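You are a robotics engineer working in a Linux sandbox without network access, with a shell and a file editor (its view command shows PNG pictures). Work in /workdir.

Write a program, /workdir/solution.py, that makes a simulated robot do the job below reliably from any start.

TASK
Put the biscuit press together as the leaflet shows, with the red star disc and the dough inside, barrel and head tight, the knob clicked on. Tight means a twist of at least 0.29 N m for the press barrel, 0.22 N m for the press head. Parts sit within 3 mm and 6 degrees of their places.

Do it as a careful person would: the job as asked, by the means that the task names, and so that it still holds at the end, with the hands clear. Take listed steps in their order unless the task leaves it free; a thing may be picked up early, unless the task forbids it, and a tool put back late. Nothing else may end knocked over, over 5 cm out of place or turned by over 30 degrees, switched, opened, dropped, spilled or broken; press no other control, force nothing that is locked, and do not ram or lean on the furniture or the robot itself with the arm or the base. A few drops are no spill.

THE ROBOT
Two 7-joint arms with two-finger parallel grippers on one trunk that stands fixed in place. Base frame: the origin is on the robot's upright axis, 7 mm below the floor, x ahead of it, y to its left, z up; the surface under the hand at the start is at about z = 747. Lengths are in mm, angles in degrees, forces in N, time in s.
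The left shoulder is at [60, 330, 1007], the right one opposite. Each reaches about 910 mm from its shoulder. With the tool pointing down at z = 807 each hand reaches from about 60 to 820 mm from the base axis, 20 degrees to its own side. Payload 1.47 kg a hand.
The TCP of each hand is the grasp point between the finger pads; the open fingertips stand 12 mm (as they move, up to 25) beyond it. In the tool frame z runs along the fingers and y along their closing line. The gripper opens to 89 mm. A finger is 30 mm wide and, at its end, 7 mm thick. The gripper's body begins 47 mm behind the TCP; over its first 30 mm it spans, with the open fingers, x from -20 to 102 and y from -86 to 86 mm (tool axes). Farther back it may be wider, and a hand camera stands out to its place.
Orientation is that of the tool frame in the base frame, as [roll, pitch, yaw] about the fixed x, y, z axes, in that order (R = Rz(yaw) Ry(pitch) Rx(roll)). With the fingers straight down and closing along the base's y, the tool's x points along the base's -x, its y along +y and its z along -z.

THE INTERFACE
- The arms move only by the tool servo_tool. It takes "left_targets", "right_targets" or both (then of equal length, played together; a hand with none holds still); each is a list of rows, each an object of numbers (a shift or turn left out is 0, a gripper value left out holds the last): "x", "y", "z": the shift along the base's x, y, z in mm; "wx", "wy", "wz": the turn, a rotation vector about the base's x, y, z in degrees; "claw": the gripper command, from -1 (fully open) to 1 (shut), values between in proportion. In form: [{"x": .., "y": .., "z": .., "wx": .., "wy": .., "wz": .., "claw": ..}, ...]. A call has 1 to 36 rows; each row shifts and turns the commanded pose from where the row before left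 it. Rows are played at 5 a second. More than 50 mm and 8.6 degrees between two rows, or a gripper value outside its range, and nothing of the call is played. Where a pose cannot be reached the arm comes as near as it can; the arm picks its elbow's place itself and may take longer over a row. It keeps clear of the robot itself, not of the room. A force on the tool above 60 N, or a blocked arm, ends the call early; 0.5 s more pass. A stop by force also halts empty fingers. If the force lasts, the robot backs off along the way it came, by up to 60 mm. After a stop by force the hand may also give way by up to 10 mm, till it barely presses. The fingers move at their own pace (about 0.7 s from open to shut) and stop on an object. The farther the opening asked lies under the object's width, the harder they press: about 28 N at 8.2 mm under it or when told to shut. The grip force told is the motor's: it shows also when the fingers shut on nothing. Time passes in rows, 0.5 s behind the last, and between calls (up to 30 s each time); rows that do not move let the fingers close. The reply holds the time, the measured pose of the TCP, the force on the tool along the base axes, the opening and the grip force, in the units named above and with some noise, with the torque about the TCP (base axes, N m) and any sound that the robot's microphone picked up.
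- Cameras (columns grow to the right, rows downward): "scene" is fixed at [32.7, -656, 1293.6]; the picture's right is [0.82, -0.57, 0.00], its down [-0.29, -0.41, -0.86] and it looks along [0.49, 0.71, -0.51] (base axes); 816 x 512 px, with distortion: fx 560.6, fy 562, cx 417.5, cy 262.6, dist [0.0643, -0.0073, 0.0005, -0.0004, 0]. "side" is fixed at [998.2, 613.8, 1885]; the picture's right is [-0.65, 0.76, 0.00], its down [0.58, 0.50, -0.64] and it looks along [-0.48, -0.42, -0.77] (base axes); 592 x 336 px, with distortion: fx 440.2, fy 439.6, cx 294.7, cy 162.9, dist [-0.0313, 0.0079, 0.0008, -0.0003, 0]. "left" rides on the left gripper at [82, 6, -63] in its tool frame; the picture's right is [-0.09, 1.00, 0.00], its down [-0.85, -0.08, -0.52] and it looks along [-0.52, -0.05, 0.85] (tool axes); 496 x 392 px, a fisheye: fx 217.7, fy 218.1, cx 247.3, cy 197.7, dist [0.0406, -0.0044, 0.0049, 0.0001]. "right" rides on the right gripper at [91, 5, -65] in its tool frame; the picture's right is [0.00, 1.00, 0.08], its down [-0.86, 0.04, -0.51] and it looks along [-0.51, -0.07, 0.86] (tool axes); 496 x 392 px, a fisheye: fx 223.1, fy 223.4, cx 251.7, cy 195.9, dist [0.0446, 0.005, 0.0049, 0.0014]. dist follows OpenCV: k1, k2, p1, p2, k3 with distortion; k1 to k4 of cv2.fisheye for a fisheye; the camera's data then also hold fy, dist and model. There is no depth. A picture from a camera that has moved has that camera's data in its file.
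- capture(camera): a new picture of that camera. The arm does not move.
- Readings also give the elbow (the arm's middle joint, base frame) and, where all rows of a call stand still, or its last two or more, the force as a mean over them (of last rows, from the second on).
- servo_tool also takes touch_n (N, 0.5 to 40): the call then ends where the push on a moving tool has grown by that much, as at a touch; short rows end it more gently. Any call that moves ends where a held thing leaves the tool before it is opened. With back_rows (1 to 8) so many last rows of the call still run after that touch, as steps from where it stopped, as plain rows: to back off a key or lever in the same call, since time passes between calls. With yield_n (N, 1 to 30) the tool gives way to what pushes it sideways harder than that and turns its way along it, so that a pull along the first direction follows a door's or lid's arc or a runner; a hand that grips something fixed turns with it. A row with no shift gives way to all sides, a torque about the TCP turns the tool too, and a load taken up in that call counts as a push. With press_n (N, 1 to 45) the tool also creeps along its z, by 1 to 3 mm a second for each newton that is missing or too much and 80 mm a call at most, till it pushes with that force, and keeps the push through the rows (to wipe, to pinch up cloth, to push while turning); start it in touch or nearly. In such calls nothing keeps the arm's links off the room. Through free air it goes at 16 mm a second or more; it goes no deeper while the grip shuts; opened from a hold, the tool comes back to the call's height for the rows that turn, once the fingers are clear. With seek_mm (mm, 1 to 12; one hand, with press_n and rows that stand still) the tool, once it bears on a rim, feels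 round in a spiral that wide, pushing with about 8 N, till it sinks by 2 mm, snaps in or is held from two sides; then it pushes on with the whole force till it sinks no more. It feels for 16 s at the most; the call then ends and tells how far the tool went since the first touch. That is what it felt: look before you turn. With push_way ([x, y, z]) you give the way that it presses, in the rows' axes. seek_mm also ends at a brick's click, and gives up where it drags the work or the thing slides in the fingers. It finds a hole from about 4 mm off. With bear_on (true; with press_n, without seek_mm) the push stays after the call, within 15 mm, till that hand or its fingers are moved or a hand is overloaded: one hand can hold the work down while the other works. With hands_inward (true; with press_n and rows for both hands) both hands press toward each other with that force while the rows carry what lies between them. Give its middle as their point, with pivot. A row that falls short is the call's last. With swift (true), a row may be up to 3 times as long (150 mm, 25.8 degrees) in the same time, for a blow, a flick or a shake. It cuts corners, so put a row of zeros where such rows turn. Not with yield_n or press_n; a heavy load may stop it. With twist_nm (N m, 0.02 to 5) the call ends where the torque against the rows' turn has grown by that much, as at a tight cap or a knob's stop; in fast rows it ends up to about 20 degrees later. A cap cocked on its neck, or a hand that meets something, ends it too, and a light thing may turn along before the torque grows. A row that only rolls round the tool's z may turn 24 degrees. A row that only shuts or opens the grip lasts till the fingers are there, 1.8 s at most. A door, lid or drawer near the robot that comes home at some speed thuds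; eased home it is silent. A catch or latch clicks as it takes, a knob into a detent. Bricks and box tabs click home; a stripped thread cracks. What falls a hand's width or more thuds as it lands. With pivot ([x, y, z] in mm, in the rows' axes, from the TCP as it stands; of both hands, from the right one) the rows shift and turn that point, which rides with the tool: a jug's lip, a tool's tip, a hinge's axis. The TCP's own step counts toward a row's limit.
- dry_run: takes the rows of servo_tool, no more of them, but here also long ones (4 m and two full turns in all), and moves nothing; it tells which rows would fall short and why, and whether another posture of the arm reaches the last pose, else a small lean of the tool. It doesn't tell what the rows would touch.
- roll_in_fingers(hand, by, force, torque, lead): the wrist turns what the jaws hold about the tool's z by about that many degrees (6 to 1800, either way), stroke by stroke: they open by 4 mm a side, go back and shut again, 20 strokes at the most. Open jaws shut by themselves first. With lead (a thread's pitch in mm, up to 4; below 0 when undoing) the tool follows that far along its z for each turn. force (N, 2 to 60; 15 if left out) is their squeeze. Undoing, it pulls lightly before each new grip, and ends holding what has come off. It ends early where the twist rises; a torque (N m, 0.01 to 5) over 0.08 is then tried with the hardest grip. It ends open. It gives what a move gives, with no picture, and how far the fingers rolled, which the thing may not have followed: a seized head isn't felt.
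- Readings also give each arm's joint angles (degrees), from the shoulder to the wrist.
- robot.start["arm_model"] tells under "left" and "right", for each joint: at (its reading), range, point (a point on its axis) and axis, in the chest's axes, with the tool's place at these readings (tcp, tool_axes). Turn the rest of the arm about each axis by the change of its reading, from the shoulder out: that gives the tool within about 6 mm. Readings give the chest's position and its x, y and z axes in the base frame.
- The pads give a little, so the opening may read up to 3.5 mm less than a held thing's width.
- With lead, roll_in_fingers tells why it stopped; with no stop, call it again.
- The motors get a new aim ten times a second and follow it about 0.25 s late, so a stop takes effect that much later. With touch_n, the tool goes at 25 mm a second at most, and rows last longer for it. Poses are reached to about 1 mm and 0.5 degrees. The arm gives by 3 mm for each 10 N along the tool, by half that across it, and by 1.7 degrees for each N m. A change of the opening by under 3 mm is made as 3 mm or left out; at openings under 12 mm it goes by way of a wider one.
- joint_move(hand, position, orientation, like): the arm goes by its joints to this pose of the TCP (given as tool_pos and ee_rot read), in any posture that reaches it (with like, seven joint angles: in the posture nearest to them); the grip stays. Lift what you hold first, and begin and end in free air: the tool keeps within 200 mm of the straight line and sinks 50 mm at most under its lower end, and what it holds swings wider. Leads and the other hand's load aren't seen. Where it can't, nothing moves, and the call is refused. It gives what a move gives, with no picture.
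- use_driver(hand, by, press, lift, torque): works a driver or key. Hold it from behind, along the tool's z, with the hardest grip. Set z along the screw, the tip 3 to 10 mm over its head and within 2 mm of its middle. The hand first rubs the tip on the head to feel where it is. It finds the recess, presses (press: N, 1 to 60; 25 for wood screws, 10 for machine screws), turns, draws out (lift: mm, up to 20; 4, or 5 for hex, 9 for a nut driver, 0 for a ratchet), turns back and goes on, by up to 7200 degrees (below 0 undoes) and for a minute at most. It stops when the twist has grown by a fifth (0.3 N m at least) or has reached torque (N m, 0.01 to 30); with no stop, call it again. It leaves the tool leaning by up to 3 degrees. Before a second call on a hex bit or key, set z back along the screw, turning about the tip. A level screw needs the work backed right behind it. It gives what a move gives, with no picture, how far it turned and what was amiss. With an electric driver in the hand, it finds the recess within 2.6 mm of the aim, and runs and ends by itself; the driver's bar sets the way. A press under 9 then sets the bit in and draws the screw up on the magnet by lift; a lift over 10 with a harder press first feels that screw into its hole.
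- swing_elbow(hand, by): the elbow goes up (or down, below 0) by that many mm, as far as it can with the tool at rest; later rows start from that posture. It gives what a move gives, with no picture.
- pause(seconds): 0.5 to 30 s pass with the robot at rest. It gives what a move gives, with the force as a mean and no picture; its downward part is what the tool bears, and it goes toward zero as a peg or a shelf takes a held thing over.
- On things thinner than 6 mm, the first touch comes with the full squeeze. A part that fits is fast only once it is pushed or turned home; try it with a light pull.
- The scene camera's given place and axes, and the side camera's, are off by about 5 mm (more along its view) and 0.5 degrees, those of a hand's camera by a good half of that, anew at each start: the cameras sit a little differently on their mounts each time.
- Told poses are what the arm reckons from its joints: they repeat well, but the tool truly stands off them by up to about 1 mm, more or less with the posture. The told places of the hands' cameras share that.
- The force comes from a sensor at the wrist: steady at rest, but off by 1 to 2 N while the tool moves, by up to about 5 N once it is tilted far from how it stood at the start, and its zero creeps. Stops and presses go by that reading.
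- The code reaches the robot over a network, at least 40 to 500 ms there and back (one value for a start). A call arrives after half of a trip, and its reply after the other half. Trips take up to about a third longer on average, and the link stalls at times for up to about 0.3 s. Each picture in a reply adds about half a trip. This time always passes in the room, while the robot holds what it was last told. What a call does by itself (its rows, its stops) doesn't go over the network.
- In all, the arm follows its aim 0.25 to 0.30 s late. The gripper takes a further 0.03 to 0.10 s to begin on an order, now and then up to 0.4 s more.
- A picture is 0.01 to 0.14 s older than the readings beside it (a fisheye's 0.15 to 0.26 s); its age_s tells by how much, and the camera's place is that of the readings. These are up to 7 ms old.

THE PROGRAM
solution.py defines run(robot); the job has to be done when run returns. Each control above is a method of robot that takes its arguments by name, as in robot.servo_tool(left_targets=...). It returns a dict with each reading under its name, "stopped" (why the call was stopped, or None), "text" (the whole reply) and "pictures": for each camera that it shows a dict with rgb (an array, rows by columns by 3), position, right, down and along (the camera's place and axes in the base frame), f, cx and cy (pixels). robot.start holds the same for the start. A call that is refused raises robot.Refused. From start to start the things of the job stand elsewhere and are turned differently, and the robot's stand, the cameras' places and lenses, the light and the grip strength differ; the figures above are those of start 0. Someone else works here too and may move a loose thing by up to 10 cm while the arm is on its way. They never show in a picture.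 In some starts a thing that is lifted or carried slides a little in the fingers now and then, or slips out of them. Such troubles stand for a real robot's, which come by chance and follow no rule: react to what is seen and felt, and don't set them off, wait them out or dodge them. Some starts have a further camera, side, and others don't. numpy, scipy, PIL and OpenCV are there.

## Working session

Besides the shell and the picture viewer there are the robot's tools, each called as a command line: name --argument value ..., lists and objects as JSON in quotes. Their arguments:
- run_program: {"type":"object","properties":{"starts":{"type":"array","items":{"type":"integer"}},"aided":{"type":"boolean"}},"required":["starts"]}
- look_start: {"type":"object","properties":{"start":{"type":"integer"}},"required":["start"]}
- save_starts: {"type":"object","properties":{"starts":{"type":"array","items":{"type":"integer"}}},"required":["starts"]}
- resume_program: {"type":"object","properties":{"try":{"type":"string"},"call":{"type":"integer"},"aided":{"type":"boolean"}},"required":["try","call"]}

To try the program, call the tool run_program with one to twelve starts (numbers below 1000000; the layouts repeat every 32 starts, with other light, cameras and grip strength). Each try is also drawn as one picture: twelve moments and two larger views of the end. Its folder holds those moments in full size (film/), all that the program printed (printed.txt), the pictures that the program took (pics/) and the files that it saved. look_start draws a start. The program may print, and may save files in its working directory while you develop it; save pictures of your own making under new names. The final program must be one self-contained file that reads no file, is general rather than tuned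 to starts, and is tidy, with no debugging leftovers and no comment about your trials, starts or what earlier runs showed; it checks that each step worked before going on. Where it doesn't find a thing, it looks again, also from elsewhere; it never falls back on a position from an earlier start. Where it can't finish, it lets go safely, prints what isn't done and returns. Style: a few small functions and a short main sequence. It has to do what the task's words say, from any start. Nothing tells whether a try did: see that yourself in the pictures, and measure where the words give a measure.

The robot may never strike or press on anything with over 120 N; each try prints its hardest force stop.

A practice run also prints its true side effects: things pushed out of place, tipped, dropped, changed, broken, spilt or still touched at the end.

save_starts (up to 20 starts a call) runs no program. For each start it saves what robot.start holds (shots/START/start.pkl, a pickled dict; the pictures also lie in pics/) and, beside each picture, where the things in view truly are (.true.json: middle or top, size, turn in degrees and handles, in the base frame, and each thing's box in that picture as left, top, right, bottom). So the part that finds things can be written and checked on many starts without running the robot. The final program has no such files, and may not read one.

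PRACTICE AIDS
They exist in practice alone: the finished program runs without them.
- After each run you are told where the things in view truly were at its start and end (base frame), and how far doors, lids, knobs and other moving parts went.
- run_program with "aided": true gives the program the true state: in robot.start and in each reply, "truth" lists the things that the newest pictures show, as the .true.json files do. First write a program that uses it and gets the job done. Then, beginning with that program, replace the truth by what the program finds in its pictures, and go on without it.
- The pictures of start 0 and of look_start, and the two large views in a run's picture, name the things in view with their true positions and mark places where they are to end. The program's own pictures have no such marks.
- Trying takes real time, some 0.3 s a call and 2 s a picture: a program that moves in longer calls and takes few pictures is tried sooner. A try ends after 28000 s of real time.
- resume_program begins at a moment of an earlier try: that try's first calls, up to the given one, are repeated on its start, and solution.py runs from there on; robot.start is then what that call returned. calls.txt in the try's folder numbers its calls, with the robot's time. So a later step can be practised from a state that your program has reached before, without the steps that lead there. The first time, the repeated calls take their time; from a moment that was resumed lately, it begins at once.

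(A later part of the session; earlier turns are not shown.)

```bash
cd /workdir && cat src/e_steps.py | head -c 29000
```

```text
# ----------------------------------------------------------------- looking

def go(scene, arm, goal):
    """Takes a hand to a pose; with a load, or on a short way, it goes no higher over things than it must."""
    if arm.part or arm.is_near(goal):
        way = arm.way_to(goal)
        arm.follow(*map(arm.raised, way, maximum_filter1d(scene.rises(arm, way), 3)), goal)
    arm.travel(goal)


def look(scene, arm):
    return scene.adjust([arm.look()])[0]


def look_around(scene, arm, tool):
    """Two pictures from either side of a pose, each from as low as the room allows."""
    goals, views = sorted((shifted(tool, y=y) for y in (-55, 55)), key=lambda goal: length(goal.at - arm.tool.at)), []
    for goal, rise in zip(goals, scene.rises(arm, goals)):
        go(scene, arm, arm.raised(goal, rise))
        views.append(look(scene, arm))
        arm.hide_load(views[-1])
    return views


def look_down(scene, arm, point, azimuth, height=110, back=30):
    """Two pictures of a point from above; back draws the camera over it."""
    arm.jaws(89)
    return look_around(scene, arm, shifted(Tool(point + UP * height, hand_axes(azimuth)), x=-back))


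def find_again(scene, arm, part, place):
    """Searches for a part round the place where it was last, then all over the table."""
    near = np.r_[arm.overhead(Tool(place, hand_axes(0))).at[:2], scene.table]
    views = [view for azimuth in (75, -15) for view in look_down(scene, arm, near, arm.side * azimuth, 170)]
    if scene.search(part, views) < SEEN + 0.15 or length(scene.loose[part].at - place) > 250:
        arm.park()
        for each in (arm,) if arm.other.busy else (arm, arm.other):
            views += scene.adjust(each.survey(lowest=320 * (BARREL in scene.built)))
        scene.search(part, views)


def find_press(scene, arm, views):
    """Notes where the press stands; if it seems to have been moved, it is looked at once more."""
    score, place = scene.locate(views, 0.05)
    if score < 0.15 or length(place - scene.press) > 15:
        score, place = scene.locate(views + look_around(scene, arm, arm.raised(arm.tool, 70)), 0.12)
    if score < 0.15:
        raise Setback("the press was not to be seen")
    scene.press = place


def check_press(scene, view):
    if length(scene.locate([view], 0.2)[1] - scene.press) > 15:
        raise Setback("the press was not where it had been")


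def prod(arm, point, force):
    """Presses lightly toward a point with shut fingers, and tells how far over it they stopped."""
    level = point + UP * fingertip(0)
    arm.travel(Tool(level + UP * 70, arm.tool.axes))
    arm.jaws(0)
    arm.feel(level - UP * 4, force)
    reached = arm.tool.at[2] - level[2]
    arm.move(level + UP * 70)
    return reached


def lies_inside(scene, arm, part, views):
    """Tells by colour and touch whether a part lies down in the press; if it hangs in the mouth, it is prodded."""
    def shows(places):
        return off_colour(part, every_pose(places, [UP]), views).min() < 0.1

    is_down, steps = shows([scene.seat(part).at]), range(-9, 10, 3)
    if part is DOUGH:
        if prod(arm, scene.top(BARREL) - UP * 12, 2.5) > 4:
            raise Setback("it hung in the barrel's mouth")
    elif (not is_down and shows(scene.top(FOOT) + grid(steps, steps, (-6, 0)))) or prod(arm, scene.top(DISC), 4) > 4:
        for way in heading(np.arange(0, 360, 60) + RANDOM.uniform(0, 60)):
            prod(arm, scene.top(DISC) + way * 21, 6)
        raise Setback("it lay askew")
    return is_down


def is_seated(scene, arm, part, doubt=0):
    """Checks that a part sits in its place in the press; doubt asks for a clearer sight of it."""
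    top = max(map(scene.top, scene.built), key=lambda point: point[2])
    views = look_down(scene, arm, top, arm.side * 75, *((110, 90) if part in INNER else (70, 0)))
    find_press(scene, arm, views)
    if part in INNER:
        return lies_inside(scene, arm, part, views)
    shown = {PLUNGER: ROD, BARREL: TUBE}.get(part, part)
    seat = scene.seat(shown)
    pose = confirm(shown, seat, views, 1.5, doubt + (0.1 if part is PLUNGER else 0.22))
    return bool(pose) and length(pose.at - seat.at) < 9.5 and angle(pose.axis, UP) < 18


# ------------------------------------------------------------ moving parts

def grasps(part, pose, ends, width, grips):
    for axis, (rank, (lean, under, beyond)), side, roll, room in product(
            (pose.axis, -pose.axis)[:ends], enumerate(grips), (1, -1), range(0, 360, 15), (16, 7)):
        axes = part.shape.frames(axis, UP + [1e-3, 0, 0]).T @ hand_axes(roll, side * lean)
        tool = shifted(Tool(pose.at + axis * (part.shape.height / 2 - under), axes), z=beyond - fingertip(width))
        cost = 2 * rank + 4 * (side < 0) + (room < 10) + 20 * abs(axes[2, 1])
        if axes[2, 2] < -0.55 and (lean or side > 0) and side * lean < 130:
            yield Option(cost, tool, (width + room, width))


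def plan_grasp(scene, arm, part):
    """A grasp with which the part can be stood upright or, failing that, one across its thick end."""
    pose, (radius, bottom, top) = scene.loose[part], part.shape.drums[0]
    across = tuple((lean, (part.shape.height - bottom - top) / 2, 4) for lean in (105, 90, 125, 75, 140))
    for width, grips in (part.width * scene.scale, part.grips), (2 * radius, across + OVERTURNED_GRIPS):
        grasp = scene.choose(arm, grasps(part, pose, scene.ends[part], width, grips), part, margin=-2)
        if grasp:
            return grasp
    find_again(scene, arm, part, pose.at)
    raise Setback("there was no room to take it")


def pick(scene, arm, part):
    """Finds a part's exact pose, makes sure from close by that it is still there, and lifts it."""
    arm.jaws(89)
    views = look_around(scene, arm, shifted(plan_grasp(scene, arm, part).tool, x=-30, z=-100))
    pose = confirm(part, scene.loose[part], views, least=SEEN + 0.05)
    if pose:
        scene.loose[part] = pose
        _, tool, (opening, width) = plan_grasp(scene, arm, part)
        arm.jaws(opening)
        go(scene, arm, arm.raised(shifted(tool, z=-100), 0))
        arm.move(shifted(tool, z=-45).at)
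        pose = confirm(part, pose, [look(scene, arm)], 1)
    if pose is None or length(pose.at - scene.loose[part].at) > 5:
        arm.move(arm.tool.at + UP * 60)
        scene.missed[part].append(scene.loose[part].at)
        find_again(scene, arm, part, scene.loose[part].at)
        raise Setback("it was not where it had been")
    lies_flat = part in (DISC, SEAL) and pose.at[2] < scene.table + BOARD_HEIGHT + 8
    blocked = arm.feel(tool.at - UP * 8 * lies_flat, 4) and (tool.at - arm.tool.at) @ tool.axes[:, 2] > 4
    arm.held, arm.taken_at = in_hand(arm.tool, scene.loose[part], scene.ends[part]), arm.tool
    if blocked or not arm.grip(width, soft=part in (DOUGH, SEAL)):
        hindered = arm.read("opening") > width
        arm.jaws(opening)
        arm.move(shifted(tool, z=-60).at)
        if hindered:
            scene.fixtures.append(np.array([shifted(tool, 0, y * opening, fingertip(width) - 1).at for y in (-0.5, 0.5)]))
        else:
            find_again(scene, arm, part, pose.at)
        raise Setback("the fingers did not get round it")
    arm.part = part
    del scene.loose[part]
    arm.move(shifted(tool, z=-10).at + UP * 35, step=10)


def put_down(scene, arm, tool):
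    go(scene, arm, Tool(tool.at + UP * 25, tool.axes))
    arm.feel(tool.at - UP * 8)
    scene.loose[arm.part] = in_room(arm.tool, arm.held)
    arm.release()


def lay_down(scene, arm):
    """Puts the held part down in a free place where it can be taken afresh by its top."""
    part = arm.part
    tilt, middle = (0, part.shape.height / 2) if can_stand(arm.held) and part is not BARREL else part.rests[-1]
    at, axes = holding(arm.held, 0 * UP, 0, tilt)
    middle = max(middle, -(at + corners(hand_boxes(arm.read("opening") + 13)) @ axes.T)[..., 2].min())

    def options(site):
        for tool in (holding(arm.held, site, azimuth, tilt) for azimuth in range(0, 360, 30)):
            again = scene.choose(arm, grasps(part, in_room(tool, arm.held), 1, part.width, part.grips))
            if again:
                yield Option(again.cost, tool, [arm.read("opening") + 13])

    sites = scene.area(300, 760, scene.boards[1].at[1] - 200, scene.boards[0].at[1] + 100, middle, 25)
    sites = sorted(sites[scene.depth(sites) > -85], key=lambda at: length(at[:2] - [540, arm.side * 240]))
    ways = (scene.choose(arm, options(site)) for site in sites
            if scene.is_free(site, max(part.shape.height / 2, part.shape.radius) + 25))
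    nearest = list(islice(filter(None, ways), 6))
    if not nearest:
        raise Unfinished(f"there is no free place for the {part.name}")
    put_down(scene, arm, min(nearest, key=lambda way: way.cost).tool)


def check_hold(arm, view):
    """Notes how the held part has slid between the pads: it mostly goes up or down, and its distance is hard to see."""
    expected, seen = in_room(arm.tool, arm.held), arm.part._replace(shape=copy(arm.part.shape))
    if arm.part is DOUGH:
        seen.shape.squash = min(arm.read("opening") / (2 * DOUGH.shape.radius), 1)

    def belief(pose):
        return support(seen.shape, every_pose([pose.at], [pose.axis]), [view], 2)[0] - angle(pose.axis, expected.axis) / 200

    closing = arm.tool.axes[:, 1]
    fits = [confirm(seen, Pose(expected.at, turn(closing, swing) @ expected.axis), [view],
                    2.5 * np.eye(3) - 2 * np.outer(closing, closing)) for swing in (0, -20, 20)]
    fits = [pose for pose in fits if pose and belief(pose) > SEEN]
    if fits:
        pose = max(fits, key=lambda each: belief(each) - length(each.at - expected.at) / 100)
        likely, blurred = np.diag([4, 4, 25]), unit(pose.at - view.eye) * min(250 / seen.shape.height, 7)
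        slide = likely @ np.linalg.solve(likely + np.outer(blurred, blurred) + np.eye(3) / 2, pose.at - expected.at)
        axis = pose.axis if angle(pose.axis, expected.axis) > 4 else expected.axis
        arm.held = in_hand(arm.tool, Pose(expected.at + slide, axis))
    else:
        arm.check_load()
    arm.hide_load(view)


def hover(scene, arm, target):
    """Brings the held part upright over a part of the press, and tells the hand's azimuth."""
    def over(height, azimuth):
        return holding(arm.held, scene.top(target) + UP * (arm.part.shape.height / 2 + height), azimuth)

    options = (Option(0, over(0, azimuth), [arm.read("opening") + 13]) for azimuth in range(0, 360, 15))
    option = scene.choose(arm, options, *scene.built)
    if option is None:
        raise Unfinished("there is no room for the hand over the press")
    azimuth = hand_azimuth(option.tool.axes)
    at, axes = over(30, azimuth)
    aside = heading(azimuth) * 100 * max(arm.held.axis[0], 0)  # lets a camera over the load see past it
    views = look_around(scene, arm, Tool(at - aside, axes))
    find_press(scene, arm, views)
    if arm.part is KNOB:  # the other hand hides the press and may lean the rod
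        score, rod = best_fit(ROD.shape, scene.seat(ROD), views, np.diag([1.5, 1.5, 4]), 1.5)
        if score > 0.3:
            scene.press[:2] = (rod.at + rod.axis * ROD.shape.height / 2)[:2]
    go(scene, arm, over(25, azimuth))
    view = look(scene, arm)
    check_hold(arm, view)
    check_press(scene, view)
    return azimuth


def sink(arm, level, offset, depth):
    """Lowers the hand at an offset from a pose till its load bears, and tells how far under the pose it is."""
    over = np.clip(arm.tool.at[2] - level.at[2] + 6, 6, 25)
    arm.travel(Tool(level.at + offset + UP * over, level.axes))
    arm.feel(level.at + offset - UP * depth)
    return level.at[2] - arm.tool.at[2]


def hook_in(arm, level, out):
    """Dips the tilted barrel's edge into the foot ring, centres the ring by drawing it along,
    rights the barrel, and tells how deep it then sinks."""
    hinge = np.cross(UP, out)
    rim = level.at - UP * sink(arm, level, hinge * 6, 12)
    if length(rim - level.at) > 10:
        return -np.inf
    edge = level.axes @ arm.held.at + out * BARREL.shape.radius - UP * (BARREL.shape.height / 2 - 5)
    pivot = turn(hinge, 20) @ edge
    dipped = rim + edge - pivot - out * 6 - UP * 5
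    arm.move(arm.tool.at + UP * 12)
    arm.follow(Tool(dipped + UP * 10, turn(hinge, 20) @ level.axes))
    if arm.feel(dipped):
        return -np.inf
    arm.play(rows_for(out * 10, 0 * hinge, 1.5) + rows_for(out * 1.5 + UP * 3, -20 * hinge, 0.3), pivot=pivot.tolist())
    arm.feel(arm.tool.at - UP * 7)
    return rim[2] - arm.tool.at[2]


def enter_foot(scene, arm, level, out):
    """Sets the held barrel into the foot ring, and tells whether it met the thread."""
    weight = arm.weigh()
    for _ in range(2):
        sunk = hook_in(arm, level, out)
        if sunk > 5.5:  # the barrel's ends look alike, but one of them sinks past the thread
            arm.held, scene.ends[BARREL] = Pose(arm.held.at, -arm.held.axis), 1
            return False
        if sunk > BARREL.entry:
            return True
        arm.move(arm.tool.at + UP * 8, step=8)
        if sunk > -3 and arm.weigh() > weight + 0.7:  # the ring hangs on the thread
            return arm.feel(arm.tool.at - UP * 14)
    return False


def is_on_rod(scene, arm):
    """Feels by a wiggle whether the held knob has the rod in its bore; if so, notes how high it sits."""
    aside, forces = arm.tool.axes[:, 1] * 2.5, []
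    for shift in UP * 3 + aside, -2 * aside, aside:
        arm.play(rows_for(shift, 0 * UP, 10) + [STILL] * 3)
        forces.append(arm.read("ft_force"))
    if length((forces[0] - forces[1])[:2]) < 1.5:
        return False
    arm.feel(arm.tool.at - UP * 12, 4)
    scene.shift_plunger(in_room(arm.tool, arm.held).at[2] - scene.seat(KNOB).at[2])
    return True


def insert(scene, arm, target):
    """Lowers the held part into or over a part of the press, feeling round where it catches."""
    part, azimuth = arm.part, hover(scene, arm, target)
    meeting = scene.top(target) + UP * part.shape.height / 2
    level, depth = holding(arm.held, meeting, azimuth), meeting[2] - scene.seat(part).at[2] + 18
    if part is BARREL:
        is_in = enter_foot(scene, arm, level, -heading(azimuth))
    else:
        is_in = any(sink(arm, level, offset, depth) > part.entry and (part is not KNOB or is_on_rod(scene, arm))
                    for offset in (PROBES[:2] if part in INNER else PROBES))
    if not is_in:
        arm.move(np.r_[arm.tool.at[:2], level.at[2] + 30], step=8)
        lay_down(scene, arm)
        raise Setback("it did not fit that way")
    arm.release()


def fetcher(scene, arms, part):
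    """The arm that is to bring a part; the other one makes room."""
    arm = next((arm for arm in arms.values() if arm.part), None)
    if arm is None:
        leaning = scene.loose[part].at[1] + 170 * SIDES.get(part.hand, 0)
        arm = arms["left" if leaning > 0 and not arms["left"].busy else "right"]
    if not arm.other.busy:
        arm.other.park()
    return arm


def fit(scene, arms, part, target):
    """Fetches a part and puts it in its place."""
    arm, doubt = fetcher(scene, arms, part), 0
    try:
        if not arm.part:
            pick(scene, arm, part)
        if not can_stand(arm.held):
            lay_down(scene, arm)
            raise Setback("it was laid down to be taken by its top")
        insert(scene, arm, target)
    except Slipped as slip:
        print(f"the {part.name}: {slip}")
        doubt = 0.17
    place = arm.tool.at
    scene.built.append(part)
    if persist(f"look at the {part.name}", lambda: is_seated(scene, arm, part, doubt)):
        return
    scene.loose[part] = scene.seat(scene.built.pop())
    find_again(scene, arm, part, place)
    raise Setback("it was not in its place")


def persist(name, attempt, tries=14):
    """Repeats an attempt till it succeeds."""
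    for _ in range(tries):
        try:
            return attempt()
        except Setback as setback:
            print(f"{name}: {setback}")
    raise Unfinished(f"{tries} attempts failed")


# ---------------------------------------------------------------- screwing

def holds(arm, site):
    """Ways for the left hand to steady the foot ring, with its camera just over the table."""
    for rank, azimuth in enumerate((110, 120, 100, 170, 185)):
        axes = hand_axes(azimuth, 45)
        height = max(35.5, 17 - axes[2] @ arm.lens)
        yield Option(rank / 2, Tool(site + heading(azimuth) * (50 - height) + UP * height, axes), [72])


def choose_site(scene, arms):
    """Where both hands can work on the press: under the foot ring if that will do."""
    foot, middle = scene.loose[FOOT], (scene.boards[0].at + scene.boards[1].at) / 2

    def stretch(site):
        return max(length((site - arm.shoulder)[:2]) for arm in arms.values())

    def is_workable(site):
        return scene.is_free(site, 62, FOOT) and scene.choose(arms["left"], holds(arms["left"], site), FOOT, BARREL, margin=5)

    here = np.r_[foot.at[:2], scene.table]
    sites = scene.area(middle[0] - 60, middle[0] + 120, middle[1] - 160, middle[1] + 160, step=20)
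    sites = [here] * bool(stretch(here) < 590) + sorted(sites[sites[:, 0] > 420], key=stretch)
    site = next(filter(is_workable, sites), None)
    if site is None:
        raise Unfinished("there is no free place to build the press")
    return site


def stand_foot(scene, arms):
    arm = fetcher(scene, arms, FOOT)
    try:
        if not arm.part:
            scene.press = choose_site(scene, arms)
            if length(scene.loose[FOOT].at - scene.seat(FOOT).at) > 6:
                pick(scene, arm, FOOT)
        if arm.part:
            put_down(scene, arm, holding(arm.held, scene.seat(FOOT).at, arm.side * 75))
    except Slipped:
        scene.loose[FOOT] = Pose(arm.tool.at, UP)
    pose = confirm(FOOT, scene.seat(FOOT), look_down(scene, arm, scene.top(FOOT), arm.side * 75))
    if pose is None or length(pose.at - scene.seat(FOOT).at) > 8 or angle(pose.axis, UP) > 8:
        find_again(scene, arm, FOOT, scene.loose[FOOT].at)
        raise Setback("it was not in its place")
    del scene.loose[FOOT]
    scene.press[:2], scene.built = pose.at[:2], [FOOT]


def steady(scene, arm):
    """Takes hold of the foot ring from the side."""
    hold = scene.choose(arm, holds(arm, scene.press), *scene.built)
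    if hold is None:
        raise Unfinished("there is no room to steady the foot ring")
    arm.jaws(72)
    offset = hold.tool.at - scene.press
    find_press(scene, arm, look_around(scene, arm, shifted(hold.tool, x=-30, z=-130)))
    tool = Tool(scene.press + offset, hold.tool.axes)
    if length(tool.at - hold.tool.at) > 15:
        raise Setback("the press was not where it had been")
    arm.move(shifted(tool, z=-130).at, shifted(tool, z=-50).at)
    check_press(scene, look(scene, arm))
    arm.take(tool, FOOT.width * scene.scale)


def take_top(scene, arm, part, azimuth):
    """Grips the top of a part of the press from above."""
    find_press(scene, arm, look_down(scene, arm, scene.top(part), azimuth, 70, 0))
    width = part.width * scene.scale
    grip = Tool(scene.top(part) + UP * (fingertip(width) - 12), hand_axes(azimuth))
    arm.travel(shifted(grip, z=-25))
    check_press(scene, look(scene, arm))
    arm.jaws(width + 12)
    arm.take(grip, width)


def run_down(arm, width):
    """Turns a part in strokes short enough to miss the other hand, and tells whether the twist rose."""
    for _ in range(24):
        snug = arm.play([{"wz": -9, "z": -0.075}] * 6, twist_nm=0.14)
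        arm.play([claw(width + 11)] + [{"wz": 18}] * 3 * (not snug))
        if snug:
            return True
        if not arm.grip(width):
            raise Setback("the fingers did not get round it")
    return False


def tighten(arm, width, torque):
    """Turns a snug part on in small steps, and tells the twist that it took."""
    arm.play([STILL] * 3)
    zero, twist = arm.read("moment")[2], 0
    arm.grip(width)
    for _ in range(54):
        arm.play([{"wz": -1}, STILL, STILL])
        twist = arm.read("moment")[2] - zero
        if twist > torque:
            break
    return twist


def screw(scene, arms, part, target, torque):
    """Sets a part on and screws it tight with the right hand while the left one steadies the press."""
    left, right, width = arms["left"], arms["right"], part.width * scene.scale
    if part not in scene.built:
        persist(f"set the {part.name} on", lambda: fit(scene, arms, part, target))
    right.park()
    try:
        steady(scene, left)
        azimuth = hand_azimuth(left.tool.axes) % 360 - 180 + 27
        take_top(scene, right, part, azimuth)
        if not run_down(right, width):
            scene.loose[part], scene.ends[part] = Pose(scene.seat(scene.built.pop()).at, -UP), 1
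            raise Setback("the thread did not take, so it has to be turned over")
        scene.lift[part.name] = 0
        right.follow(Tool(right.tool.at, hand_axes(azimuth)))
        twist = tighten(right, width, 1.5 * torque)
    finally:
        right.release()
        right.park()
        left.release(130)
        left.park()
    if twist < 1.15 * torque or not is_seated(scene, right, part):
        raise Setback(f"it was not home and tight at a twist of {twist:.2f} N m")
    print(f"The {part.name} took a twist of {twist:.2f} N m.")


# ---------------------------------------------------------------- the knob

def hold_rod(scene, left, right):
    """Lifts the plunger off the dough and hands its rod to the left hand, which will back it."""
    take_top(scene, right, ROD, 0)
    options = (Option(rank, Tool(scene.seat(ROD).at + UP * 4 + heading(azimuth) * 10, hand_axes(azimuth, 80)), [30])
               for rank, azimuth in enumerate((100, 115, 85, 170)))
    hold = scene.choose(left, options, *scene.built)
    if hold is None:
        raise Unfinished("there is no room to hold the rod")
    left.travel(shifted(hold.tool, z=-110))
    left.jaws(30)
    try:
        right.move(right.tool.at + UP * 38, step=10)
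        left.move(shifted(hold.tool, z=-35).at)
        left.take(hold.tool, ROD.width * scene.scale)
    except Setback:
        left.release(110)
        right.feel(right.tool.at - UP * 38)
        raise
    finally:
        right.release()
    scene.shift_plunger(38)


def click(scene, arm):
    """Pushes on the knob in short, ever brisker strokes till it snaps on or the rod has slid through the other hand."""
    top = scene.top(KNOB) + UP * fingertip(0)
    arm.travel(Tool(top + UP * 10, arm.tool.axes))
    arm.jaws(0)
    arm.feel(top - UP * 30)
    for stroke in [20, 22, 25, 29, 33, 37] + [40] * 6:
        arm.play([{"z": stroke - 12}, STILL, STILL, {"z": -stroke}, STILL, STILL, {"z": 16}, STILL])
        snapped = "snap" in str(arm.readings.get("heard"))
        arm.feel(top - UP * 30)
        if snapped or top[2] - arm.tool.at[2] > scene.lift[KNOB.name] - 16:
            break
    scene.shift_plunger(arm.tool.at[2] - top[2])
    arm.move(top + UP * 10)


def take_knob_off(scene, left, right):
    """Lays the loose knob aside and lets go of the rod, so that it can be held afresh."""
    right.part, right.busy = KNOB, False
    scene.loose[KNOB] = scene.seat(scene.built.pop())
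    scene.lift.clear()
    left.release(110)
    left.park()
    right.move(right.tool.at + UP * 30, step=10)
    lay_down(scene, right)


def fasten_knob(scene, arms):
    """Clicks the knob on, tries it with a light pull, and lets the plunger down on the dough by it."""
    left, right = arms["left"], arms["right"]
    if not left.busy:
        persist("hold the rod", lambda: hold_rod(scene, left, right))
    if KNOB not in scene.built:
        persist("set the knob on", lambda: fit(scene, arms, KNOB, ROD))
    click(scene, right)
    persist("grip the knob", lambda: take_top(scene, right, KNOB, 0))
    start, right.held = right.tool.at, in_hand(right.tool, scene.seat(KNOB))
    if not right.feel(start + UP * 8, 3):
        take_knob_off(scene, left, right)
        raise Setback("it came off at a light pull")
    left.release(110)
    right.feel(start - UP * (scene.lift[KNOB.name] + 10), 2)
    right.release()
    left.park()
    scene.lift.clear()


def inspect(scene, arms):
    if not is_seated(scene, arms["right"], KNOB):
        raise Setback("the knob was not seen in its place")


# ----------------------------------------------------------------- the job

STEPS = (("stand the foot ring up", stand_foot),
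         ("put the star disc in", fit, DISC, FOOT),
         ("put the sealing ring in", fit, SEAL, FOOT),
         ("screw the barrel on", screw, BARREL, FOOT, 0.29),
         ("put the dough in", fit, DOUGH, BARREL),
         ("put the plunger in", fit, PLUNGER, BARREL),
         ("screw the head on", screw, HEAD, ROD, 0.22),
         ("put the collar on", fit, COLLAR, ROD),
         ("click the knob on", fasten_knob),
         ("check the press", inspect))


def withdraw(scene, arm):
    """Puts back what the hand carries, lets go and gets clear."""
    try:
        if arm.part:
            put_down(scene, arm, arm.taken_at)
        elif arm.busy:
            arm.release(100)
        arm.park()
    except Setback as setback:
        print(f"The {arm.hand} hand did not get clear: {setback}.")


def run(robot):
    readings = dict(robot.start)
    arms = {hand: Arm(robot, hand, readings) for hand in SIDES}
    left, right = arms.values()
    left.other, right.other = right, left
    scene, to_do = None, list(STEPS)
    try:
        right.park()
        scene = Scene(left.survey() + right.survey())
        while to_do:
            name, step, *arguments = to_do[0]
            persist(name, lambda: step(scene, arms, *arguments))
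            del to_do[0]
        print("The press is put together.")
    except (Setback, Unfinished, robot.Refused) as failure:
        print(f"Stopped, as {failure}. Not done: {', '.join(name for name, *_ in to_do)}.")
    withdraw(scene, right)
    withdraw(scene, left)
```

```bash
cd /workdir && cat dev/mk.sh dev/ed.py dev/lib.py dev/t28.py dev/ul.sh dev/show.py; cat dev/wrap.py 2>/dev/null; ls dev; ls runs | tail -20; nproc; free -g
```

```text
cd /workdir; cat src/*.py dev/wrap.py > solution.py; python3 -m pyflakes solution.py 2>/dev/null | head; python3 -c "import solution"; wc -l src/*.py | tail -1
import glob
def rep(a,b,files=None):
    hits=[f for f in (files or sorted(glob.glob('/workdir/src/*.py'))) if a in open(f).read()]
    assert len(hits)==1 and open(hits[0]).read().count(a)==1,(hits,a)
    s=open(hits[0]).read(); open(hits[0],'w').write(s.replace(a,b))
def redef(name,new):
    import re
    for f in sorted(glob.glob('/workdir/src/*.py')):
        s=open(f).read(); ind=len(new)-len(new.lstrip(' ')) if new else None
        m=re.search(r'^( %s)def %s\(.*\n(?:(?:\1 +.*)?\n)*'%('{%d}'%ind if new else '*',name),s,re.M)
        if m:
            old=m.group(0); tail=old[len(old.rstrip('\n')):]
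            open(f,'w').write(s[:m.start()]+(new.rstrip('\n')+tail if new else '')+s[m.end():]); return
    assert 0,name
import pickle,glob,time,sys,warnings,os
exec(open('/workdir/src/a_geometry.py').read()+open('/workdir/src/b_vision.py').read())
np.set_printoptions(precision=1,suppress=True,linewidth=200)
TN={'foot ring':'press foot ring','barrel':'press barrel','dough':'dough log','head':'press head','collar':'stop collar','knob':'plunger knob'}
def loadv(f):
    d=pickle.load(open(f,'rb')); tr=d['truth']
    V=[View(c,c['hand'],Tool(c['p'],c['R']),c['o']) for c in d['views']]
    if 'cal' not in d:
        d['cal']=calibrate(V,740); pickle.dump(d,open(f,'wb'))
    tz,err=d['cal']
    top=grid(np.arange(420,800,10),np.arange(-500,500,10),[tz])[None]
    white={h:np.ma.median(np.ma.concatenate([(lambda c:c-c[:,1:2])(v.colours(top)[0]) for v in V if v.hand==h]),0).data for h in err}
    for v in V: v.correct(err[v.hand],white[v.hand])
    return V,tz,tr
from mont import mont
BY={p.name:p for p in PARTS+(ROD,)}
def unpack(d):
    v=View.__new__(View); v.picture=d['picture']; v.hand=d['hand']; v.tool=Tool(*d['tool']); v.eye=d['eye']; v.axes=d['axes']; v.white=d['white']; v.rgb=v.picture['rgb'].astype(np.float32)
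    v.free=np.unpackbits(d['free'])[:v.rgb.shape[0]*v.rgb.shape[1]].reshape(v.rgb.shape[:2]).astype(np.float32); v.fields={}
    return v
def recs(pattern,who=None,part=None):
    for f in sorted(glob.glob('/workdir/runs/%s/rec.pkl'%pattern)):
        for r in pickle.load(open(f,'rb')):
            if (who is None or r['who'] in who) and (part is None or r.get('part') in part):
                r['run']=f.split('/')[-2]; r['V']=[unpack(v) for v in r['views']]
                for p in BY.values(): p.shape.resize(r.get('scale',1))
                yield r
def zoom(v,o,size,n=300,shape=None,pose=None):
    d=unit(np.array(o)-v.eye); ex=unit(np.cross(v.axes[1],d)); ey=np.cross(d,ex)
    a,b=np.meshgrid(*[(np.arange(n)-n/2+.5)*size/n]*2)
    im=cv2.remap(v.rgb,*v.pixels(o+a[...,None]*ex+b[...,None]*ey),cv2.INTER_CUBIC)
    im=np.clip(255*(np.clip(im,0,255)/255)**.75,0,255).astype(np.uint8)[:,:,::-1].copy()
    if shape:
        F=shape.frames(pose.axis,v.eye-pose.at); eye=F@(v.eye-pose.at); E=shape.edges(3,length(eye[:2])+1)
        at,al,f,s=E.transpose(1,0,2); seen=((eye-at)*f).sum(1)>=0; seen|=((eye-at)*s).sum(1)>=0
        P=pose.at+at[seen]@F-v.eye; P=P/(P@d)[:,None]*length(o-v.eye)
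        for x,y in zip(P@ex,P@ey): cv2.circle(im,(int((x/size+.5)*n),int((y/size+.5)*n)),1,(0,255,0),-1)
    return im
def offline(run,k=None):
    """Scene + fake arms from a run's survey"""
    g=globals(); exec(''.join(open('/workdir/src/%s.py'%n).read() for n in('c_scene','d_arm','e_steps')),g)
    r=next(recs(run,['survey']))
    V=[View(v.picture,v.hand,v.tool,89) for v in r['V']]
    S=Scene(V)
    class R: start=pickle.load(open('/workdir/shots/%d/start.pkl'%(k or 0),'rb'))
    rd=dict(R.start); A={h:Arm(R,h,rd) for h in SIDES}
    return S,A,r['truth'],V
import lib
from lib import *
S,A,T,V=offline('077_start165',5); globals().update({k:v for k,v in vars(lib).items() if not k.startswith('__')})
print([(b.at,b.axis) for b in S.boards],S.spares,{p.name:q.at for p,q in S.loose.items()})
S.loose[DISC]=Pose(np.array([454.4,481.5,771.8]),UP)
ob=S.obstacles(DISC); out=[]
for o in grasps(DISC,S.loose[DISC],2,45.9,DISC.grips):
    g=S.gaps(o.tool,np.concatenate(list(map(hand_boxes,o.openings))),ob)
    if g.min()>-2: out.append((o.cost+A['left'].strain(o.tool)+10*np.exp(-(g+2)/2.5).sum(),o.cost,o.tool.at[2],o.tool.axes[:,0],g.argmin(),np.sort(g)[:3]))
for o in sorted(out,key=lambda o:o[0])[:6]: print(o)
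sh /workdir/dev/lg.sh "$@" | sed 's/err \[nan[ na]*\]//; s/held  *-1//; s/rod \[nan nan\] -1//; s/\[nan nan nan\]//; s/\/-1//'
from lib import *
ims=[]
for a in sys.argv[1:]:
    run,ns=a.split(':'); ns=[int(x) for x in ns.split(',')]
    for r in recs(run):
        if r.get('n') in ns and 'guess' in r:
            p=BY[r['part']]; pose=Pose(*(r['result'] or r['guess']))
            for v in r['V']:
                ims.append(zoom(v,pose.at,max(p.shape.height*1.4,p.shape.radius*3.5,50),300,p.shape,pose)); cv2.putText(ims[-1],'%s %d %s'%(r['run'][4:],r['n'],r['who']),(3,12),0,.45,(0,255,255),1)
mont(ims,'/workdir/v/s.png',min(5,len(ims)))

# ---- dev wrapper
import builtins,pickle,traceback,time,sys
np.set_printoptions(precision=1,suppress=True,linewidth=250)
class D: t=0; truth={}; n=0; rec=[]; scene=None; last={}; scores=[]
def log(*a):
    with open('log.txt','a') as f: builtins.print('%4d %3.0f'%(D.n,D.t),*a,file=f)
def print(*a):
    log('PRINT',*a); builtins.print(*a)
TN={'foot ring':'press foot ring','barrel':'press barrel','dough':'dough log','head':'press head','collar':'stop collar','knob':'plunger knob','rod':'plunger'}
def true(part):
    t=D.truth.get(TN.get(part.name,part.name))
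    if t: return np.array(t['centre'])+UP*(D.scene.scale if D.scene else 1)*(39.2*(part is ROD)+15.75*(part is TUBE)),t['tilt']
    return np.full(3,np.nan),-1
class Spy:
    def __init__(s,r): s._r=r; s.start=r.start; s.Refused=r.Refused
    def __getattr__(s,k):
        def f(**a):
            try: r=getattr(s._r,k)(**a)
            except s.Refused as e: D.n+=1; log('REFUSED',k,str(e)[:200],a if k=='joint_move' else ''); raise
            D.n+=1; D.t=r.get('time_s',D.t); D.truth.update({t['name']:t for t in r.get('truth') or []})
            if k!='capture':
                D.last=r
                ex={k:v for k,v in r.items() if not k.startswith(('left_','right_','chest','stop')) and k not in('text','truth','pictures','time_s') and 'joints allow' not in k}
                h=a.get('hand') or ('left' if 'left_targets' in a else 'right')
                st=(r['stopped'] or '').replace('the force on the tool changed by as much as was asked','TOUCH').split('; the commanded')[0].replace('stopped in ','')
                D.st=st.split('TOUCH')[-1]
                if ex or (st and 'TOUCH' not in st): log('    ',k[:5],h,r[h+'_tool_pos'],'F',r[h+'_ft_force'],st[:160],str(ex or '')[:200])
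            return r
        return f
def spy(name,after,owner=None):
    orig=getattr(owner,name) if owner else globals()[name]
    def f(*a,**k):
        r=orig(*a,**k); after(r,*a,**k); return r
    setattr(owner,name,f) if owner else globals().__setitem__(name,f)
def pack(v): return dict(picture={k:(np.asarray(x,np.uint8) if k=='rgb' else x) for k,x in v.picture.items()},hand=v.hand,tool=tuple(v.tool),eye=v.eye,axes=v.axes,white=v.white,free=np.packbits(v.free>0))
def _confirm(r,part,guess,views,*a,**k):
    T,tilt=true(part); who=sys._getframe(2).f_code.co_name
    p=r or guess; P=Pose(p.at[None],p.axis[None])
    log('  see' if r else '  UNSEEN',who,part.name,'s %.2f'%support(part.shape,P,views,2)[0],'oc %.2f'%off_colour(part,P,views)[0],'d',p.at-guess.at,'err',p.at-T,'tilt %.0f/%d'%(angle(p.axis,UP),tilt))
    D.rec.append(dict(n=D.n,who=who,part=part.name,guess=tuple(guess),views=[pack(v) for v in views],true=T,tilt=tilt,scale=D.scene.scale,table=D.scene.table,result=r and tuple(r)))
spy('confirm',_confirm)
def _oc(r,part,poses,views):
    if sys._getframe(2).f_code.co_name=='shows' and len(poses.at)==1:
        log('  colour',part.name,'oc %.2f'%r[0],(tints(part,poses,views)[0]*100).round(),'err',poses.at[0]-true(part)[0],true(part)[1])
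        D.rec.append(dict(n=D.n,who='colour',part=part.name,guess=(poses.at[0],UP),views=[pack(v) for v in views],true=true(part)[0],tilt=true(part)[1],scale=D.scene.scale,table=D.scene.table,result=None))
        if LENIENT: r[0]=0
LENIENT=False
spy('off_colour',_oc)
def _scene(r,s,views):
    D.scene=s; log('scene table %.1f scale %.2f'%(s.table,s.scale),s.errors,'true table',(D.truth.get('disc stand') or {}).get('foot_top_z'))
    D.rec.append(dict(who='survey',views=[pack(v) for v in views],truth=dict(D.truth)))
    for p,q in s.loose.items(): log('   ',p.name,q.at,q.at-true(p)[0],'tilt %.0f/%d'%(angle(q.axis,UP),true(p)[1]))
spy('__init__',_scene,Scene)
def _search(r,s,part,views):
    if D.scene:
        log('  SEARCH',part.name,len(views),'%.2f'%r,s.loose[part].at,s.loose[part].at-true(part)[0],'tilt %.0f/%d'%(angle(s.loose[part].axis,UP),true(part)[1]))
        D.rec.append(dict(n=D.n,who='search',part=part.name,views=[pack(v) for v in views],true=true(part)[0],tilt=true(part)[1],scale=s.scale,table=s.table))
spy('search',_search,Scene)
def _locate(r,s,views,trust):
    who=sys._getframe(3).f_code.co_name; T=true(FOOT)[0]
    log('  press',who,len(views),'%.2f'%r[0],'d',(r[1]-s.press)[:2],'err',(r[1]-T)[:2],*(('rod',(true(ROD)[0]-T)[:2],true(ROD)[1]) if PLUNGER in s.built else ()))
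    D.rec.append(dict(n=D.n,who='press',by=who,built=[p.name for p in s.built],lift=dict(s.lift),press=s.press.copy(),views=[pack(v) for v in views],true=T,scale=s.scale,table=s.table,found=r[1]))
spy('locate',_locate,Scene)
def _choose(r,s,arm,options,*ig,**k):
    if r and sys._getframe(2).f_code.co_name!='options': log('  choose',sys._getframe(2).f_code.co_name,'cost %.1f'%r.cost,r.tool.at,'x',r.tool.axes[:,0],'z',r.tool.axes[:,2],np.array(r.openings),'gaps',np.sort(s.gaps(r.tool,np.concatenate(list(map(hand_boxes,r.openings))),s.obstacles(*ig)))[:3])
spy('choose',_choose,Scene)
spy('grip',lambda r,s,w,**k:(r and sys._getframe(2).f_code.co_name=='run_down') or log('  grip',r,'%.1f'%w,s.read('opening'),s.read('gripper_force')),Arm)
def _feel(r,s,at,*a,**k):
    log('  feel',r,D.st,'short',s.tool.at-at,*(('held err',in_room(s.tool,s.held).at-true(s.part)[0],true(s.part)[1]) if s.part else ()))
spy('feel',_feel,Arm)
spy('is_folded_back',lambda r,s,g:r and log('  FOLDED',s.read('joint angles')),Arm)
spy('hook_in',lambda r,*a:log('  hook depth %.1f'%r))
def _play(r,s,rows,**k):
    who=sys._getframe(2).f_code.co_name
    y=lambda n:(D.truth.get(n) or {}).get('yaw',0)
    if who=='tighten' or (who=='run_down' and r): log('  turn',who,'M',(s.read('moment')*100),'F',s.read('ft_force'),'z %.1f'%s.tool.at[2],'yaws',y('press foot ring'),(y('press barrel')-y('press foot ring'))%360,(y('press head')-y('press barrel'))%360)
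    if who=='click': log('  tap',rows[-2],true(KNOB)[0]-true(ROD)[0],true(ROD),D.last['left_tool_pos'],s.read('ft_force'))
spy('play',_play,Arm)
_run=run
def run(robot):
    t=time.time()
    try: _run(Spy(robot))
    except Exception: log(' | '.join(l.strip() for l in traceback.format_exc().splitlines() if 'File' in l or not l.startswith(' '))[-400:]); builtins.print('CRASH',traceback.format_exc().splitlines()[-1])
    log('END real %.0f'%(time.time()-t)); pickle.dump(D.rec,open('rec.pkl','wb'))
b1.py
b10.py
b2.py
b3.py
b4.py
b5.py
b6.py
b7.py
b8.py
b9.py
base.py
blob.py
cal1.py
cam.py
e1.py
e10.py
e11.py
e12.py
e13.py
e14.py
e2.py
e3.py
e4.py
e5.py
e6.py
e7.py
e8.py
e9.py
ed.py
force.py
kin.py
lg.sh
lib.py
log.sh
mk.sh
mk7.sh
model12.py
mont.py
p1.py
p10.py
p11.py
p12.py
p13.py
p14.py
p15.py
p16.py
p17.py
p18.py
p19.py
p2.py
p20.py
p21.py
p3.py
p4.py
p5.py
p6.py
p7.py
p8.py
p9.py
prep.py
q1.py
q2.py
show.py
src_051
src_053
src_063
src_066
src_069
src_073
t1.py
t10.py
t11.py
t12.py
t13.py
t14.py
t15.py
t16.py
t17.py
t18.py
t19.py
t2.py
t20.py
t21.py
t22.py
t23.py
t24.py
t25.py
t26.py
t27.py
t28.py
t29.py
t3.py
t4.py
t5.py
t6.py
t7.py
t8.py
t9.py
taps.sh
truths.py
ul.sh
wrap.py
wrap0.py
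073_start159
073_start160
073_start161
073_start162
073_start163
073_start164
074_start157
075_start157
076_start149
076_start150
076_start155
076_start163
077_start165
077_start166
077_start167
077_start168
077_start169
077_start170
077_start171
077_start172
2
               total        used        free      shared  buff/cache   available
Mem:               3           0           3           0           0           3
Swap:              0           0           0
```

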